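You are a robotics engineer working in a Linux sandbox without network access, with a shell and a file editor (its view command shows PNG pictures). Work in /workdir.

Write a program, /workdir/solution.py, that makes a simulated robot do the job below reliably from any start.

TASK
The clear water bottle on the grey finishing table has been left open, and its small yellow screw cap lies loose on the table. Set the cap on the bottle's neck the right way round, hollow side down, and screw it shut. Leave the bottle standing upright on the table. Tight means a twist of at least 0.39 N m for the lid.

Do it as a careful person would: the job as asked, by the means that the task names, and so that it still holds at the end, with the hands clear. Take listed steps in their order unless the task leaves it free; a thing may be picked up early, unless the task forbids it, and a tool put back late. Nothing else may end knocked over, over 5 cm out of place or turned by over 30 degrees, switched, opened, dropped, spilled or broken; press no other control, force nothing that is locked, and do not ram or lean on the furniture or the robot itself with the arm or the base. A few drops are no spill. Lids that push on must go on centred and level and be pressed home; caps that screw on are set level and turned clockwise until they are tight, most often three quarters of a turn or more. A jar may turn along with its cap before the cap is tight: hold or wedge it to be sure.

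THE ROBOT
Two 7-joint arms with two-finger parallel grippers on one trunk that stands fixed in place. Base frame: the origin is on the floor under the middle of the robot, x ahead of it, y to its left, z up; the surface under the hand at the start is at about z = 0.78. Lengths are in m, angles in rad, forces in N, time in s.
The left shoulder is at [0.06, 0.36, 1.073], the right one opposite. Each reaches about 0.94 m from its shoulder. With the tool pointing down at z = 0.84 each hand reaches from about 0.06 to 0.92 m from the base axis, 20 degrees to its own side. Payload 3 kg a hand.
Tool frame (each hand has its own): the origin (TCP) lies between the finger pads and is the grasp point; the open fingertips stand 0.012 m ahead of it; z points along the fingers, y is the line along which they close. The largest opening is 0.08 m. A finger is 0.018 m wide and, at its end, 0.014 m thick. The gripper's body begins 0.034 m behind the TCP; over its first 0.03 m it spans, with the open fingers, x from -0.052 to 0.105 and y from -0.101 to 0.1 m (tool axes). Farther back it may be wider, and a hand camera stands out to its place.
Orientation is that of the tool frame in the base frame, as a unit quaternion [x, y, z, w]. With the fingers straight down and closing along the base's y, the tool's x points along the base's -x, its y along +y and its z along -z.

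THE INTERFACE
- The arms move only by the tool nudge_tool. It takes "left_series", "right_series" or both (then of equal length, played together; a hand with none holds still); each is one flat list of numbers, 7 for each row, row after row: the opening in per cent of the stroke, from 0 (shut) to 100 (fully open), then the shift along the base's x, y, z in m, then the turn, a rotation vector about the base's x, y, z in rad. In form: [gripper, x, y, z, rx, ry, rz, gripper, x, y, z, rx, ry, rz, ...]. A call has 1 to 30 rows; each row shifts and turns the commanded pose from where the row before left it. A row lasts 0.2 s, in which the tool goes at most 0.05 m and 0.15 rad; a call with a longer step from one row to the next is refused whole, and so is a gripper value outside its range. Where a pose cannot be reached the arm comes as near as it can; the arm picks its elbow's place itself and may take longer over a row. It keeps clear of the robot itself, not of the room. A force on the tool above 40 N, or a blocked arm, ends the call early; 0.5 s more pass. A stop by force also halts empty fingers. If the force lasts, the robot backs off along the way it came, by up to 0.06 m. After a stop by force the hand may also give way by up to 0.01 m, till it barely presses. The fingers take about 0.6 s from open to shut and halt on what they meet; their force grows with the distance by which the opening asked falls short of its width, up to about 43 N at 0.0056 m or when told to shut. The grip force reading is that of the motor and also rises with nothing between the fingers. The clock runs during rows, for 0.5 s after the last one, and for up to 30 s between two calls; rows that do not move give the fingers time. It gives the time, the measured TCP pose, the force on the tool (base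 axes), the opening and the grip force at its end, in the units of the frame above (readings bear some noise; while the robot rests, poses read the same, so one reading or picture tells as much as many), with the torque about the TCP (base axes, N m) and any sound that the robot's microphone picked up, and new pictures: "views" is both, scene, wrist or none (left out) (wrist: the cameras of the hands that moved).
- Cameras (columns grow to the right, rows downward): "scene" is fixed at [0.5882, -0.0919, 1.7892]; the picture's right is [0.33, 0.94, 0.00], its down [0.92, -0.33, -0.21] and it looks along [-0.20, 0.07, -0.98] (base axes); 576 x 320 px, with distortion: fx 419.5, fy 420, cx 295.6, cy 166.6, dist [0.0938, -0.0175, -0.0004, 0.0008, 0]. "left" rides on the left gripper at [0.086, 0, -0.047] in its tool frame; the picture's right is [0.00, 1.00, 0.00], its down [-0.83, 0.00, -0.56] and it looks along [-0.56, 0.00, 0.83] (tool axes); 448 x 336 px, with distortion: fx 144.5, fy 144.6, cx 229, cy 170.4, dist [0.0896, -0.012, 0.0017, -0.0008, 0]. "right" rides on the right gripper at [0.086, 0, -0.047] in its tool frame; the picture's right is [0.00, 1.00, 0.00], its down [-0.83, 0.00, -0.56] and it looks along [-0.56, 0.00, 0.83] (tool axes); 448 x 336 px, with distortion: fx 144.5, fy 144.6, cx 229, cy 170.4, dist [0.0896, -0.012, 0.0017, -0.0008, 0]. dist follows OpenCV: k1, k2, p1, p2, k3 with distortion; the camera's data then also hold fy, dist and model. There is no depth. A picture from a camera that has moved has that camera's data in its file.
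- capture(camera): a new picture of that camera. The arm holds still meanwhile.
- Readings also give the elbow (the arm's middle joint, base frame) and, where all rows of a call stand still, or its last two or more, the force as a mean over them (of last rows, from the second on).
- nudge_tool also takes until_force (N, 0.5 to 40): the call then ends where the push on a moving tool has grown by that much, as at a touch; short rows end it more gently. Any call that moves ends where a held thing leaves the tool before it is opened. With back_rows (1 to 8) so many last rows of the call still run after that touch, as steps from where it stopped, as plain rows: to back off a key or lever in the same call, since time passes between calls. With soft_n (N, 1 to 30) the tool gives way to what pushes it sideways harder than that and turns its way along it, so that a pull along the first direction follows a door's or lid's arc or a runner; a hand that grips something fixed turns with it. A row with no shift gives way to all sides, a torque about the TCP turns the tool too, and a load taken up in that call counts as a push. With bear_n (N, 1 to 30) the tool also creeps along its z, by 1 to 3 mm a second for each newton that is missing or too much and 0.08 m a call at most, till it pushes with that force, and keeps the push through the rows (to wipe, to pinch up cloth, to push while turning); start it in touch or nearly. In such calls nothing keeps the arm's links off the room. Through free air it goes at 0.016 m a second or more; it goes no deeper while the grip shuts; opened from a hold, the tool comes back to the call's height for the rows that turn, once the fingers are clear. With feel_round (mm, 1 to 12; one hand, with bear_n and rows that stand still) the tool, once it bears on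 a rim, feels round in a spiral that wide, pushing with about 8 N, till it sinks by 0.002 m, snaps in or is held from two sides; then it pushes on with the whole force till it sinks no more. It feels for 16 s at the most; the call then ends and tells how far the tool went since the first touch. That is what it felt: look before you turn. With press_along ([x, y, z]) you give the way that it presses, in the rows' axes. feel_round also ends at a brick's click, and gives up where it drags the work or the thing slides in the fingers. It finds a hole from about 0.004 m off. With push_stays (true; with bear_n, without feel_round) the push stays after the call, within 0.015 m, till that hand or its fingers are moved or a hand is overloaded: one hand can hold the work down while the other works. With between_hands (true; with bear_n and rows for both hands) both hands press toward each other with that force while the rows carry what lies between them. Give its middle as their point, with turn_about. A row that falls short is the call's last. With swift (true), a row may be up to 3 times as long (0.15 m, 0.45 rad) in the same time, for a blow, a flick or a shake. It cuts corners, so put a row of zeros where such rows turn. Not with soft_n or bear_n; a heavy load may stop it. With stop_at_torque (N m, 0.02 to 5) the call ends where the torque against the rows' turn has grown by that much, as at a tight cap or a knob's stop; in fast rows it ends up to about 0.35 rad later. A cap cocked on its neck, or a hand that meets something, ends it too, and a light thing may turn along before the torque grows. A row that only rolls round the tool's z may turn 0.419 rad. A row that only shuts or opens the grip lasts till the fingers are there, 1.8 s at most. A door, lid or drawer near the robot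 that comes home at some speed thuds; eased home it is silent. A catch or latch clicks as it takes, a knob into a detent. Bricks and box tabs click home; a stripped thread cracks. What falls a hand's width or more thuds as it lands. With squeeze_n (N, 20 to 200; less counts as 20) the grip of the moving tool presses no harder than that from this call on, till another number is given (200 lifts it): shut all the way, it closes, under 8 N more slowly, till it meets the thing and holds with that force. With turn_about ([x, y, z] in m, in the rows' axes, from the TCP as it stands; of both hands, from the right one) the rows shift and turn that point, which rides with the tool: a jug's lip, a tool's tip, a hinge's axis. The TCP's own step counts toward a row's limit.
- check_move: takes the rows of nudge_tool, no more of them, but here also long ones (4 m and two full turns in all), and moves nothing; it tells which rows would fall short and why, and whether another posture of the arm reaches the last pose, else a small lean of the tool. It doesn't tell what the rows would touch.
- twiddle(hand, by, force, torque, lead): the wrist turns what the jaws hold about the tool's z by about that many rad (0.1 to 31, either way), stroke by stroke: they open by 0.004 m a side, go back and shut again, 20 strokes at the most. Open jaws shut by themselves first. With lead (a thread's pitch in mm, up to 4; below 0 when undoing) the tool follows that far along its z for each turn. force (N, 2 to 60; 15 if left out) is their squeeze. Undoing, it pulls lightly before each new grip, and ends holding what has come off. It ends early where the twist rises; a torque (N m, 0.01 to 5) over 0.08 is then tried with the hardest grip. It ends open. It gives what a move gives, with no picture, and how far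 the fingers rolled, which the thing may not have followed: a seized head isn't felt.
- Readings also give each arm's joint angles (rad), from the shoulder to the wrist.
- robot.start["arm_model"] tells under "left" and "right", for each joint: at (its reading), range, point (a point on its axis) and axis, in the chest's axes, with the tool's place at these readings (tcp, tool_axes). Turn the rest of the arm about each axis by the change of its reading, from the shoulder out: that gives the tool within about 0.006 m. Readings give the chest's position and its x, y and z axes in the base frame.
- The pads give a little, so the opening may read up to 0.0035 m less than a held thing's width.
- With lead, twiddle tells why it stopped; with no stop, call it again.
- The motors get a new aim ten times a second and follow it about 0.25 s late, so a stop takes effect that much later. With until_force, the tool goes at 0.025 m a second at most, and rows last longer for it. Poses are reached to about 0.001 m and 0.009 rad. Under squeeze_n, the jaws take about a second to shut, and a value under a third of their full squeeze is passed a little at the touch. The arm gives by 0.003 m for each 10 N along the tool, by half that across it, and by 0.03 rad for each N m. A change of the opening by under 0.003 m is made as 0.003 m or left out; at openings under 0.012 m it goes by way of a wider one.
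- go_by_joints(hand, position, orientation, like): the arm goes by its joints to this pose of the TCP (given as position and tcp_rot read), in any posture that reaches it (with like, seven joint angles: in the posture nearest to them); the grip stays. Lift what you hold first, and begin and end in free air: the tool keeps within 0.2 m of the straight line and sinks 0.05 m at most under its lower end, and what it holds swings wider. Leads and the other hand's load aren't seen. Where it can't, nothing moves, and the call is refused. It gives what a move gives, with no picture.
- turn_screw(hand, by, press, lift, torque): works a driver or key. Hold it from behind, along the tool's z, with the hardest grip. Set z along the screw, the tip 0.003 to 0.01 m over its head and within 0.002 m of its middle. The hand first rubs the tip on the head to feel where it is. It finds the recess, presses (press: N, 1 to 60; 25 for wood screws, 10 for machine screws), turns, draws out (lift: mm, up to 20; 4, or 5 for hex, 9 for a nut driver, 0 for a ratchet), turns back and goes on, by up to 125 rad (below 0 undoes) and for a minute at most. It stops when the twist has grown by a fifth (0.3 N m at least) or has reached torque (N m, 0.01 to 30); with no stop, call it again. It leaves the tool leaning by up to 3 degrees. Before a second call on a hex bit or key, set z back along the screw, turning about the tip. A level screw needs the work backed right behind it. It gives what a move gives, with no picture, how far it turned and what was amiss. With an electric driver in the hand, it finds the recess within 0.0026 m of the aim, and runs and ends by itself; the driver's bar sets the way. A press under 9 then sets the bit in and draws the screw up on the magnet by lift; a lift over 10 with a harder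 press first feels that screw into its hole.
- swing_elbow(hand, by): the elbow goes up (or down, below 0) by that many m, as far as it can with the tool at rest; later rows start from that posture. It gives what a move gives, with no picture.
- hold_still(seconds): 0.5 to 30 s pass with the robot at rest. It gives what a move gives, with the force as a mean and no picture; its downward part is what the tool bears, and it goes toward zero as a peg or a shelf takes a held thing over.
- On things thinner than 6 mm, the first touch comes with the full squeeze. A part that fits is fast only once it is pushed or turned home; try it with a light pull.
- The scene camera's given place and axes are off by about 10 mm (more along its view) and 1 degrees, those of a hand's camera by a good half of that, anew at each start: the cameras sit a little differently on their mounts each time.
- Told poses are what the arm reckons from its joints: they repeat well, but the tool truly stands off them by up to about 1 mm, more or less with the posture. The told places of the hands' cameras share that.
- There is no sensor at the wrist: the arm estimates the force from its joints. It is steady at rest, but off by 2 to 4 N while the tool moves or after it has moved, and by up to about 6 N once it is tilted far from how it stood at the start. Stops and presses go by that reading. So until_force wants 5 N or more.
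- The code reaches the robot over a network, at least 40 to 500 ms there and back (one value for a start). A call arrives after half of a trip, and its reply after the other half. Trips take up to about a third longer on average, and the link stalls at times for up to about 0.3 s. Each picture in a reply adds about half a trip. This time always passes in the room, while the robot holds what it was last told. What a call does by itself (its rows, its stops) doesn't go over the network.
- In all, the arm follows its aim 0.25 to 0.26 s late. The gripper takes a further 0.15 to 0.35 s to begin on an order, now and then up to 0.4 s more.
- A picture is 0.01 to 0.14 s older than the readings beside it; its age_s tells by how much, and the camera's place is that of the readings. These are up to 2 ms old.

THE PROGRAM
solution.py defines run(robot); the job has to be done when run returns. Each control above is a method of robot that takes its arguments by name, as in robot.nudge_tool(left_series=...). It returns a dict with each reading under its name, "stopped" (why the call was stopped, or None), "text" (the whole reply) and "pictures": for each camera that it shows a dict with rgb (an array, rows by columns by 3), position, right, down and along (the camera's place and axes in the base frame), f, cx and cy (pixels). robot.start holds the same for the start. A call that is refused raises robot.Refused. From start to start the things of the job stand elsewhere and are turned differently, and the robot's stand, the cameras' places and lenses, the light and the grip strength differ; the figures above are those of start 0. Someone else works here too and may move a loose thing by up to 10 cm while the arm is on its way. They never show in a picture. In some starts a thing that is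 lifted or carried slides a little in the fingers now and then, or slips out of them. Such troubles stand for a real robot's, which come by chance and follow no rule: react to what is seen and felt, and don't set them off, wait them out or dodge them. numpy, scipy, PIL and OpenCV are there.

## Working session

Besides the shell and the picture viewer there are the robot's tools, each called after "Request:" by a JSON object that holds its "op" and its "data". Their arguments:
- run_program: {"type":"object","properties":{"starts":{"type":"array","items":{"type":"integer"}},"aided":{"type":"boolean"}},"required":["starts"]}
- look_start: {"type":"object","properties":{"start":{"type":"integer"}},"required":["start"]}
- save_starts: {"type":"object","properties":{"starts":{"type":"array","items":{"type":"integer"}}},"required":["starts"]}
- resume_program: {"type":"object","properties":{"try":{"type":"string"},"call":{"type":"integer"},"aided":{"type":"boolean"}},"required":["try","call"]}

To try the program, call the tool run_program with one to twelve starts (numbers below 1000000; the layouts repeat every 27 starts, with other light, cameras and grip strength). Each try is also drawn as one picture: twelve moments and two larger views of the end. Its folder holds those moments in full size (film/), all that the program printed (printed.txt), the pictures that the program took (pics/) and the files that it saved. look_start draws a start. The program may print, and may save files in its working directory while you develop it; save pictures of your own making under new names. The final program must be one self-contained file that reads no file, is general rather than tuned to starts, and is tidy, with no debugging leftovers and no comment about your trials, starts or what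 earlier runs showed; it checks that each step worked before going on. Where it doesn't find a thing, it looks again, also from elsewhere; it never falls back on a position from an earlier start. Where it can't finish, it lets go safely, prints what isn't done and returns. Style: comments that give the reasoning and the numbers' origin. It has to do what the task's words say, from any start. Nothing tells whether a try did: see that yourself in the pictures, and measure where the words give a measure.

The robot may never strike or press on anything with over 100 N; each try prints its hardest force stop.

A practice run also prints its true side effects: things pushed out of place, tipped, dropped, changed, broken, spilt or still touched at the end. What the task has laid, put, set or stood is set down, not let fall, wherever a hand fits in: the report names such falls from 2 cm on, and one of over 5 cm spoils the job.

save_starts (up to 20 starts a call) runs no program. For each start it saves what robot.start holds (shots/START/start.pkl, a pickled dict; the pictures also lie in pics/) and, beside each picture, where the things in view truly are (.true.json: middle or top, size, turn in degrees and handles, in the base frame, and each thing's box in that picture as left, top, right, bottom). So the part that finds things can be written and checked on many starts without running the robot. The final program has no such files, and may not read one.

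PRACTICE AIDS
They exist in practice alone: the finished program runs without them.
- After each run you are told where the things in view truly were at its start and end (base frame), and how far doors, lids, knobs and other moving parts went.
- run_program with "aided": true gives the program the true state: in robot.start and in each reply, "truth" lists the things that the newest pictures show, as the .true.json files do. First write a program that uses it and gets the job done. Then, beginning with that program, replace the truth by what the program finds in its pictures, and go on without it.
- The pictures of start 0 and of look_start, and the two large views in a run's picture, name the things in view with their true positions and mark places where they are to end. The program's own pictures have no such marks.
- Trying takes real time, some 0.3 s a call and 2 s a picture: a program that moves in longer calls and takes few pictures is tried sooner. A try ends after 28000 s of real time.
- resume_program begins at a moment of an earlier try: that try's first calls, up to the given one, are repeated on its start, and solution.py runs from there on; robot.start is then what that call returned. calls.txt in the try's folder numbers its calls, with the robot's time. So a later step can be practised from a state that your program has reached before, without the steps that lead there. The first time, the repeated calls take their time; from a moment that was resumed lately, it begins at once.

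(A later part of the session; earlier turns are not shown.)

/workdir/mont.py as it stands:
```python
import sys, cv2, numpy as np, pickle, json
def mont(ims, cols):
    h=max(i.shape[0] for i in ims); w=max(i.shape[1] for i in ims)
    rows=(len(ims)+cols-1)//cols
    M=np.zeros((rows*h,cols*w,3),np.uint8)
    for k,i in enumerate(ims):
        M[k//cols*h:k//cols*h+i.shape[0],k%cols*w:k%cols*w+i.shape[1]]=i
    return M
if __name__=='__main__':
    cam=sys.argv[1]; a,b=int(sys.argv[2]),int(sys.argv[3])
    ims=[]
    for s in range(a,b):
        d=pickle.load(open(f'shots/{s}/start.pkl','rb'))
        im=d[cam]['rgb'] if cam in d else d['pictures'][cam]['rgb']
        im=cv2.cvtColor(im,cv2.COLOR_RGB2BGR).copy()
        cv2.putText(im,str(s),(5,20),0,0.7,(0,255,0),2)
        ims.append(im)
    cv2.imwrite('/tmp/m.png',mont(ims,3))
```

```bash
cd /workdir && cat src/p5_job.py
```

```text
Held = collections.namedtuple("Held", "hand lean origin middle depth_known hollow_up unfit", defaults=[False] * 3)


class Job:
    def __init__(self, robot):
        self.body = Body(robot)
        self.room = Room.unknown()
        self.views, self.surveys, self.surveyed = [], 0, False
        self.homes = {}
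        self.held = None
        self.capped = self.tight = False
        self.turned = 0.0

    def let_go(self, hand):
        if self.body.opening[hand] == 0 and not (self.held and self.held.hand == hand):
            self.body.jaws(hand, np.clip(self.body.width(hand) + 0.025, CAP_OPEN, OPEN))

    def park(self, hand):
        self.let_go(hand)
        self.body.withdraw(hand)
        self.body.travel(hand, self.body.arms[hand].parked, self.room)

    def stand_clear(self):
        if self.held and abs(self.body.jaws(self.held.hand, 0, CAP_SQUEEZE) - 2 * CAP_R) > 0.004:
            self.held, self.surveyed = None, False
        for hand in list(reversed(self.body.trails)):
            if self.held and self.held.hand == hand:
                self.body.withdraw(hand)
            else:
                self.park(hand)
        for hand in HANDS:
            self.let_go(hand)

    def enter(self, path, opening=None):
        other = HANDS[path.hand == "left"]
        if other not in self.body.trails:
            self.park(other)
        if opening:
            self.body.jaws(path.hand, opening)
        self.body.travel(path.hand, path.postures[-1], self.room)

    def survey(self):
        body = self.body
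        self.views, heading = [body.look("scene")], (0, -0.5, 0.5)[self.surveys % 3]
        self.surveys += 1
        for count, (x, y, z) in enumerate(SURVEY_PLACES):
            for hand in sorted(HANDS, key=lambda hand: body.pose(hand)[0][1] * body.arms[hand].side):
                side = body.arms[hand].side
                body.go_to(hand, np.array([x, y * side, z]), tool_axes(heading * side, 0), Room.unknown())
                self.views.append(body.look(hand))
            if count and not self.read_views():
                break
        if "bottle" not in self.room.things:
            raise Trouble("the bottle is nowhere to be seen")
        self.surveyed = True

    def read_views(self):
        for view in self.views:
            view.correct(self.body.mounts.get(view.camera, np.zeros(6)))
        things, under = {"bottle": pooled(self.views, spot_rings).xy}, TABLE
        if not self.held:
            neck = SEATED_Z - CAP_H / 2
            caps = {z: pooled(self.views, lambda view: spot_caps(view, z + CAP_H / 2))
                    for z in (TABLE, TABLE + CLUTTER_H, neck)}
            under = max(caps, key=lambda z: caps[z].score * (1.2 if z == TABLE else 1))
            sure = caps[under].score > (0.45 if len(self.views) <= 2 * len(SURVEY_PLACES) else 0.27)
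            self.capped = sure and under == neck
            things["bottle" if self.capped else "cap"] = caps[under].xy if sure else None
        if not self.capped:
            self.tight, self.turned = False, 0.0
        things["flask"] = spot_flask(self.views)
        found = {name: xy for name, xy in things.items() if xy is not None}
        standing = {name: xy for name, xy in found.items() if name != "cap" or under == TABLE}
        self.room = Room(*bare_table(self.views[1:], standing), found, under_cap=under)
        return [name for name in things if name not in found]

    def calibrate(self, path):
        body, hand, arm = self.body, path.hand, self.body.arms[path.hand]
        self.enter(path, OPEN)
        ring, sightings = self.room.things["bottle"], []
        for back, aside, roll in SIGHTINGS:
            axes = path.axes @ turn([0, 0, roll])
            position = path.places[0] - axes @ [aside, 0, back]
            steps, reached = arm.follow(body.joints(hand)[None], position, axes, 8)
            if reached.all() and arm.slack(steps).min() > SLACK and self.room.clearance(arm, steps, OPEN).min() > CLEAR:
                body.move(hand, position, axes)
                view = body.look(hand)
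                found = measure_ring(view, ring)
                if found is not None:
                    sightings.append((view, found))
        if len(sightings) < 5:
            raise Trouble(f"the {hand} camera saw the bottle's ring too seldom")
        mount, ring, miss = fit_mount(sightings)
        if miss > 1:
            raise Trouble(f"the {hand} camera's sightings of the ring disagree")
        body.mounts[hand] = mount
        self.read_views()
        self.room = self.room.but(bottle=ring)

    def sight(self, hand, name):
        view, near = self.body.look(hand), self.room.things[name]
        for reach in 0.03, 0.13:
            if name == "flask":
                found = measure_flask(view, near, reach)
            elif name == "cap":
                found = measure_cap(view, near, self.room.under_cap + CAP_H / 2, reach)
            else:
                found = measure_cap(view, near, SEATED_Z, reach) if self.capped else measure_ring(view, near, reach)
            if found is not None:
                self.room = self.room.but(**{name: found})
                return view
        raise Trouble(f"the {name} is not where it was")

    def approach(self, path, name, opening=None):
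        self.enter(path, opening)
        self.body.advance(path.hand, path.places[-2], path.axes)
        view = self.sight(path.hand, name)
        if np.linalg.norm(self.room.things[name] - path.places[-4, :2]) > 0.012:
            raise Shifted(f"the {name} is elsewhere than planned")
        return view

    def grip(self, hand, name, width, squeeze=200):
        if abs(self.body.jaws(hand, 0, squeeze) - width) > 0.004:
            raise Trouble(f"the {name} is not between the fingers")

    def carry(self, name, path):
        body, hand = self.body, path.hand
        self.approach(path, name, OPEN)
        origin = at(self.room.things[name], CARRY_Z[name])
        self.homes.setdefault(name, origin[:2])
        body.advance(hand, origin + 0.03 * UP, path.axes)
        body.advance(hand, origin, path.axes, speed=0.05, until_force=2 * TOUCH)
        self.grip(hand, name, CARRY_WIDTH[name])
        try:
            body.move(hand, origin + LIFT * UP, speed=0.05)
            body.move(hand, path.places[0] + LIFT * UP, path.axes, speed=0.07)
        finally:
            here = body.pose(hand)[0]
            self.room = self.room.but(**{name: here[:2]})
            body.trails[hand] = [(at(here, path.places[1, 2]), path.axes)]
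            if body.width(hand) > CARRY_WIDTH[name] - 0.004:
                body.touch_down(hand, LIFT + 0.008, 1.5 * TOUCH)
        self.let_go(hand)
        body.withdraw(hand)
        self.sight(hand, name)

    def check_hold(self):
        held = self.held
        found = measure_held_cap(self.body.look(held.hand), *self.body.pose(held.hand), held.middle, held.lean)
        if found is None:
            self.held = held._replace(depth_known=False)
            return
        aside, deeper, tilt = found
        pivoted = abs(tilt) > 0.2 and not held.hollow_up
        slid = pivoted or abs(deeper) > 0.004
        self.held = held._replace(middle=held.middle + turn([0, -held.lean, 0]) @ [aside, 0, deeper * slid],
                                  lean=held.lean - tilt * pivoted, depth_known=held.depth_known and not slid)
        if pivoted:
            raise Shifted("the cap has turned between the fingers")

    def pick_cap(self, path):
        body, hand, lean = self.body, path.hand, lean_of(path.axes)
        view = self.approach(path, "cap", CAP_OPEN)
        xy = self.room.things["cap"]
        hollow_up = hollow_side_up(view, at(xy, self.room.under_cap + CAP_H / 2))
        body.advance(hand, at(xy, path.places[1, 2]), path.axes)
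        body.advance(hand, at(xy, path.places[0, 2] + 0.008), path.axes, speed=0.05, until_force=2 * TOUCH)
        if not body.touch_down(hand, 0.016) or body.pose(hand)[0][2] > path.places[0, 2] + 0.005:
            raise Trouble("the fingertips did not meet the surface beside the cap")
        self.grip(hand, "cap", 2 * CAP_R, CAP_SQUEEZE)
        tcp, axes = body.pose(hand)
        middle = axes.T @ (at(xy, tcp[2] - grip_above_cap(lean)) - tcp) * [1, 0, 1]
        self.held = Held(hand, lean, xy, middle, True, hollow_up)
        self.room = self.room.but(cap=None)
        body.withdraw(hand)

    def turn_over(self, give, take):
        body, held = self.body, self.held
        self.enter(give)
        body.advance(give.hand, give.places[0], give.axes)
        self.enter(take, 0.044)
        self.check_hold()
        tcp, axes = body.pose(give.hand)
        deep = np.array([0, 0, 0.002])
        place = tcp + axes @ self.held.middle - take.axes @ deep
        body.advance(take.hand, place - 0.03 * take.axes[:, 2], take.axes)
        body.move(take.hand, place, take.axes, speed=0.05, until_force=2 * TOUCH)
        self.grip(take.hand, "cap", 2 * CAP_R, CAP_SQUEEZE)
        self.held = Held(take.hand, 0.0, held.origin, deep)
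        self.let_go(give.hand)
        body.withdraw(give.hand)
        body.withdraw(take.hand)

    def seat_cap(self, path):
        body, hand = self.body, path.hand
        self.approach(path, "bottle")
        for _ in range(4):
            self.check_hold()
            if self.slip_on(hand, path.axes):
                self.held, self.capped = None, True
                self.let_go(hand)
            else:
                self.held = self.held._replace(depth_known=False)
            body.withdraw(hand, keep=1)
            self.sight(hand, "bottle")
            if self.capped:
                return body.withdraw(hand)
        self.held = self.held._replace(unfit=True)
        raise Shifted("the cap does not sink onto the neck")

    def lower_cap(self, axes, offset):
        body, hand = self.body, self.held.hand
        above = at(self.room.things["bottle"], SEATED_Z + 0.022) + offset - axes @ self.held.middle
        body.advance(hand, above, axes)
        body.advance(hand, above, axes)
        if not body.touch_down(hand, 0.028):
            raise Trouble("the cap did not meet the neck")

    def cap_height(self):
        tcp, axes = self.body.pose(self.held.hand)
        return (tcp + axes @ self.held.middle)[2]

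    def slip_on(self, hand, axes):
        body, tilted = self.body, axes @ tilt_of(self.held.lean)
        levelling = turn_between(tilted, axes)
        low = unit(np.cross(UP, levelling))
        if not self.held.depth_known:
            self.lower_cap(axes, 0.007 * low)
            deeper = self.cap_height() - (SEATED_Z + CAP_H / 2)
            self.held = self.held._replace(middle=self.held.middle - deeper * axes[2], depth_known=True)
            body.withdraw(hand, keep=len(body.trails[hand]) - 1)
        self.lower_cap(tilted, 0.006 * low)
        body.rows(hand, [[0, 0, 0.0005, 0, 0, 0]] + [[*(-0.0016 * low), 0, 0, 0]] * 5)
        low_edge = tilted @ self.held.middle + CAP_R * low - 0.005 * UP
        body.rows(hand, [[0, 0, 0, *(levelling / 5)]] * 5, turn_about=low_edge.tolist(), until_force=TOUCH)
        touched = body.touch_down(hand, 0.012)
        body.trails[hand][2:] = [(body.pose(hand)[0] + 0.02 * UP, axes)]
        return touched and abs(self.cap_height() - SEATED_Z) < 0.0033

    def lay_cap(self, path):
        body, hand = self.body, path.hand
        self.enter(path)
        body.advance(hand, path.places[2], path.axes)
        body.advance(hand, path.places[1], path.axes, speed=0.05)
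        body.advance(hand, path.places[1], path.axes)
        if not body.touch_down(hand, 0.028):
            raise Trouble("the cap did not meet the table")
        self.held = None
        self.room = self.room.but(cap=path.places[0, :2])
        self.room.under_cap = TABLE
        self.let_go(hand)
        body.withdraw(hand)

    def screw(self, hold, path):
        body, hand, half = self.body, path.hand, stroke_of(lean_of(path.axes))
        self.enter(hold, OPEN)
        body.advance(hold.hand, hold.places[1], hold.axes)
        self.approach(path, "bottle", CAP_OPEN)
        shift = at(self.room.things["bottle"] - path.places[0, :2], 0)
        body.move(hold.hand, hold.places[1] + shift, hold.axes)
        body.advance(hold.hand, hold.places[0] + shift, hold.axes, speed=0.05)
        self.grip(hold.hand, "bottle", 2 * BOTTLE_R - 0.003)
        self.sight(hand, "bottle")
        place = at(self.room.things["bottle"], path.places[0, 2])
        body.advance(hand, place + 0.02 * UP, path.axes)
        body.advance(hand, place, path.axes, speed=0.05, until_force=2 * TOUCH)
        snug = False
        for _ in range(int(8 / half) + 4):
            body.move(hand, place - min(self.turned, 1.5 * np.pi) * LEAD * UP, turn(half * UP) @ path.axes)
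            self.grip(hand, "cap", 2 * CAP_R)
            before = body.pose(hand)[1]
            if snug:
                self.tight, snug = self.tighten(hand, hold.hand), False
            else:
                row = [0, 0, -0.08 * LEAD, 0, 0, -0.08]
                snug = bool(body.rows(hand, [row] * int(2 * half / 0.08), stop_at_torque=0.9 * TIGHT))
            self.turned -= turn_between(before, body.pose(hand)[1])[2]
            print("   stroke", round(np.degrees(self.turned)), snug, self.tight)
            self.let_go(hand)
            if self.tight:
                body.withdraw(hand, keep=1)
                self.let_go(hold.hand)
                self.sight(hand, "bottle")
                return self.stand_clear()
        raise Trouble("the cap does not become tight")

    def tighten(self, hand, holder):
        def twist_after(angle):
            self.body.rows(hand, [[0, 0, 0, 0, 0, -angle]])
            return (self.body.now[hand + "_wrist_torque"][2] - self.body.now[holder + "_wrist_torque"][2]) / 2

        unloaded, twists = np.mean([twist_after(0) for _ in range(4)]), []
        for _ in range(14):
            twists.append(twist_after(0.05) - unloaded)
            if len(twists) > 3 and np.mean(twists[-3:]) > 1.6 * TIGHT:
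                break
        print("   twists", np.round(twists, 2))
        return np.mean(twists[-4:]) > 1.15 * TIGHT

    def displaced(self):
        return [name for name, home in self.homes.items()
                if np.linalg.norm(self.room.things.get(name, np.inf) - home) > LEEWAY]

    def undone(self):
        cap = [] if self.tight else ["the cap is not screwed tight" if self.capped else "the cap is not on the bottle"]
        return cap + [f"the {name} is not back in its place" for name in self.displaced()]

    def go_on_with_cap(self):
        body, room, held = self.body, self.room, self.held
        arm, other = body.arms[held.hand], body.arms[HANDS[held.hand == "left"]]
        if held.hollow_up and not held.unfit:
            paths = plan_turning(room, arm, other, held.lean)
            if paths:
                return self.turn_over(*paths)
        elif not held.unfit:
            path = plan_seat(room, arm, held.lean, body.joints(held.hand))
            if path:
                return self.seat_cap(path)
        path = plan_laying(room, arm, held.lean, held.origin)
        if path is None:
            raise Trouble("there is no room to lay the cap down")
        return self.lay_cap(path)

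    def next_step(self):
        body, room = self.body, self.room
        if self.held:
            return self.go_on_with_cap()
        if not self.capped and "cap" not in room.things:
            raise Trouble("the cap is nowhere to be seen")
        for hand in HANDS:
            sighting = hand not in body.mounts and not self.capped and plan_sighting(room, body.arms[hand])
            if sighting:
                return self.calibrate(sighting)
        plan = plan_job(room, body.arms)
        if plan is None:
            raise Trouble("no clear way to do the job was found")
        for name in "flask", "bottle":
            if name in plan.paths:
                return self.carry(name, plan.paths[name])
        if "pick" in plan.paths:
            return self.pick_cap(plan.paths["pick"])
        return self.screw(plan.paths["hold"], plan.paths["screw"])

    def put_back(self):
        if self.held:
            self.held = self.held._replace(unfit=True)
            return self.go_on_with_cap()
        for name in self.displaced():
            if name in self.room.things:
                path = plan_return(self.room, self.body.arms, name, self.homes[name])
                if path:
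                    return self.carry(name, path)
        raise Trouble("no clear way was found to put things back")

    def persist(self, step, finished):
        troubles = collections.Counter()
        for _ in range(60):
            try:
                self.stand_clear()
                if finished():
                    return
                if self.surveyed:
                    step()
                else:
                    self.survey()
            except Trouble as trouble:
                print(f"Trouble: {trouble}.")
                self.surveyed &= isinstance(trouble, Shifted)
                if not isinstance(trouble, Dropped):
                    troubles[str(trouble)] += 1
                if troubles[str(trouble)] > 3:
                    return

    def work(self):
        self.persist(self.next_step, lambda: self.tight)
        self.persist(self.put_back, lambda: not self.held and not self.displaced())
        print(f"Not done: {'; '.join(self.undone())}." if self.undone() else "Done: the bottle is screwed shut.")


def run(robot):
    Job(robot).work()
```

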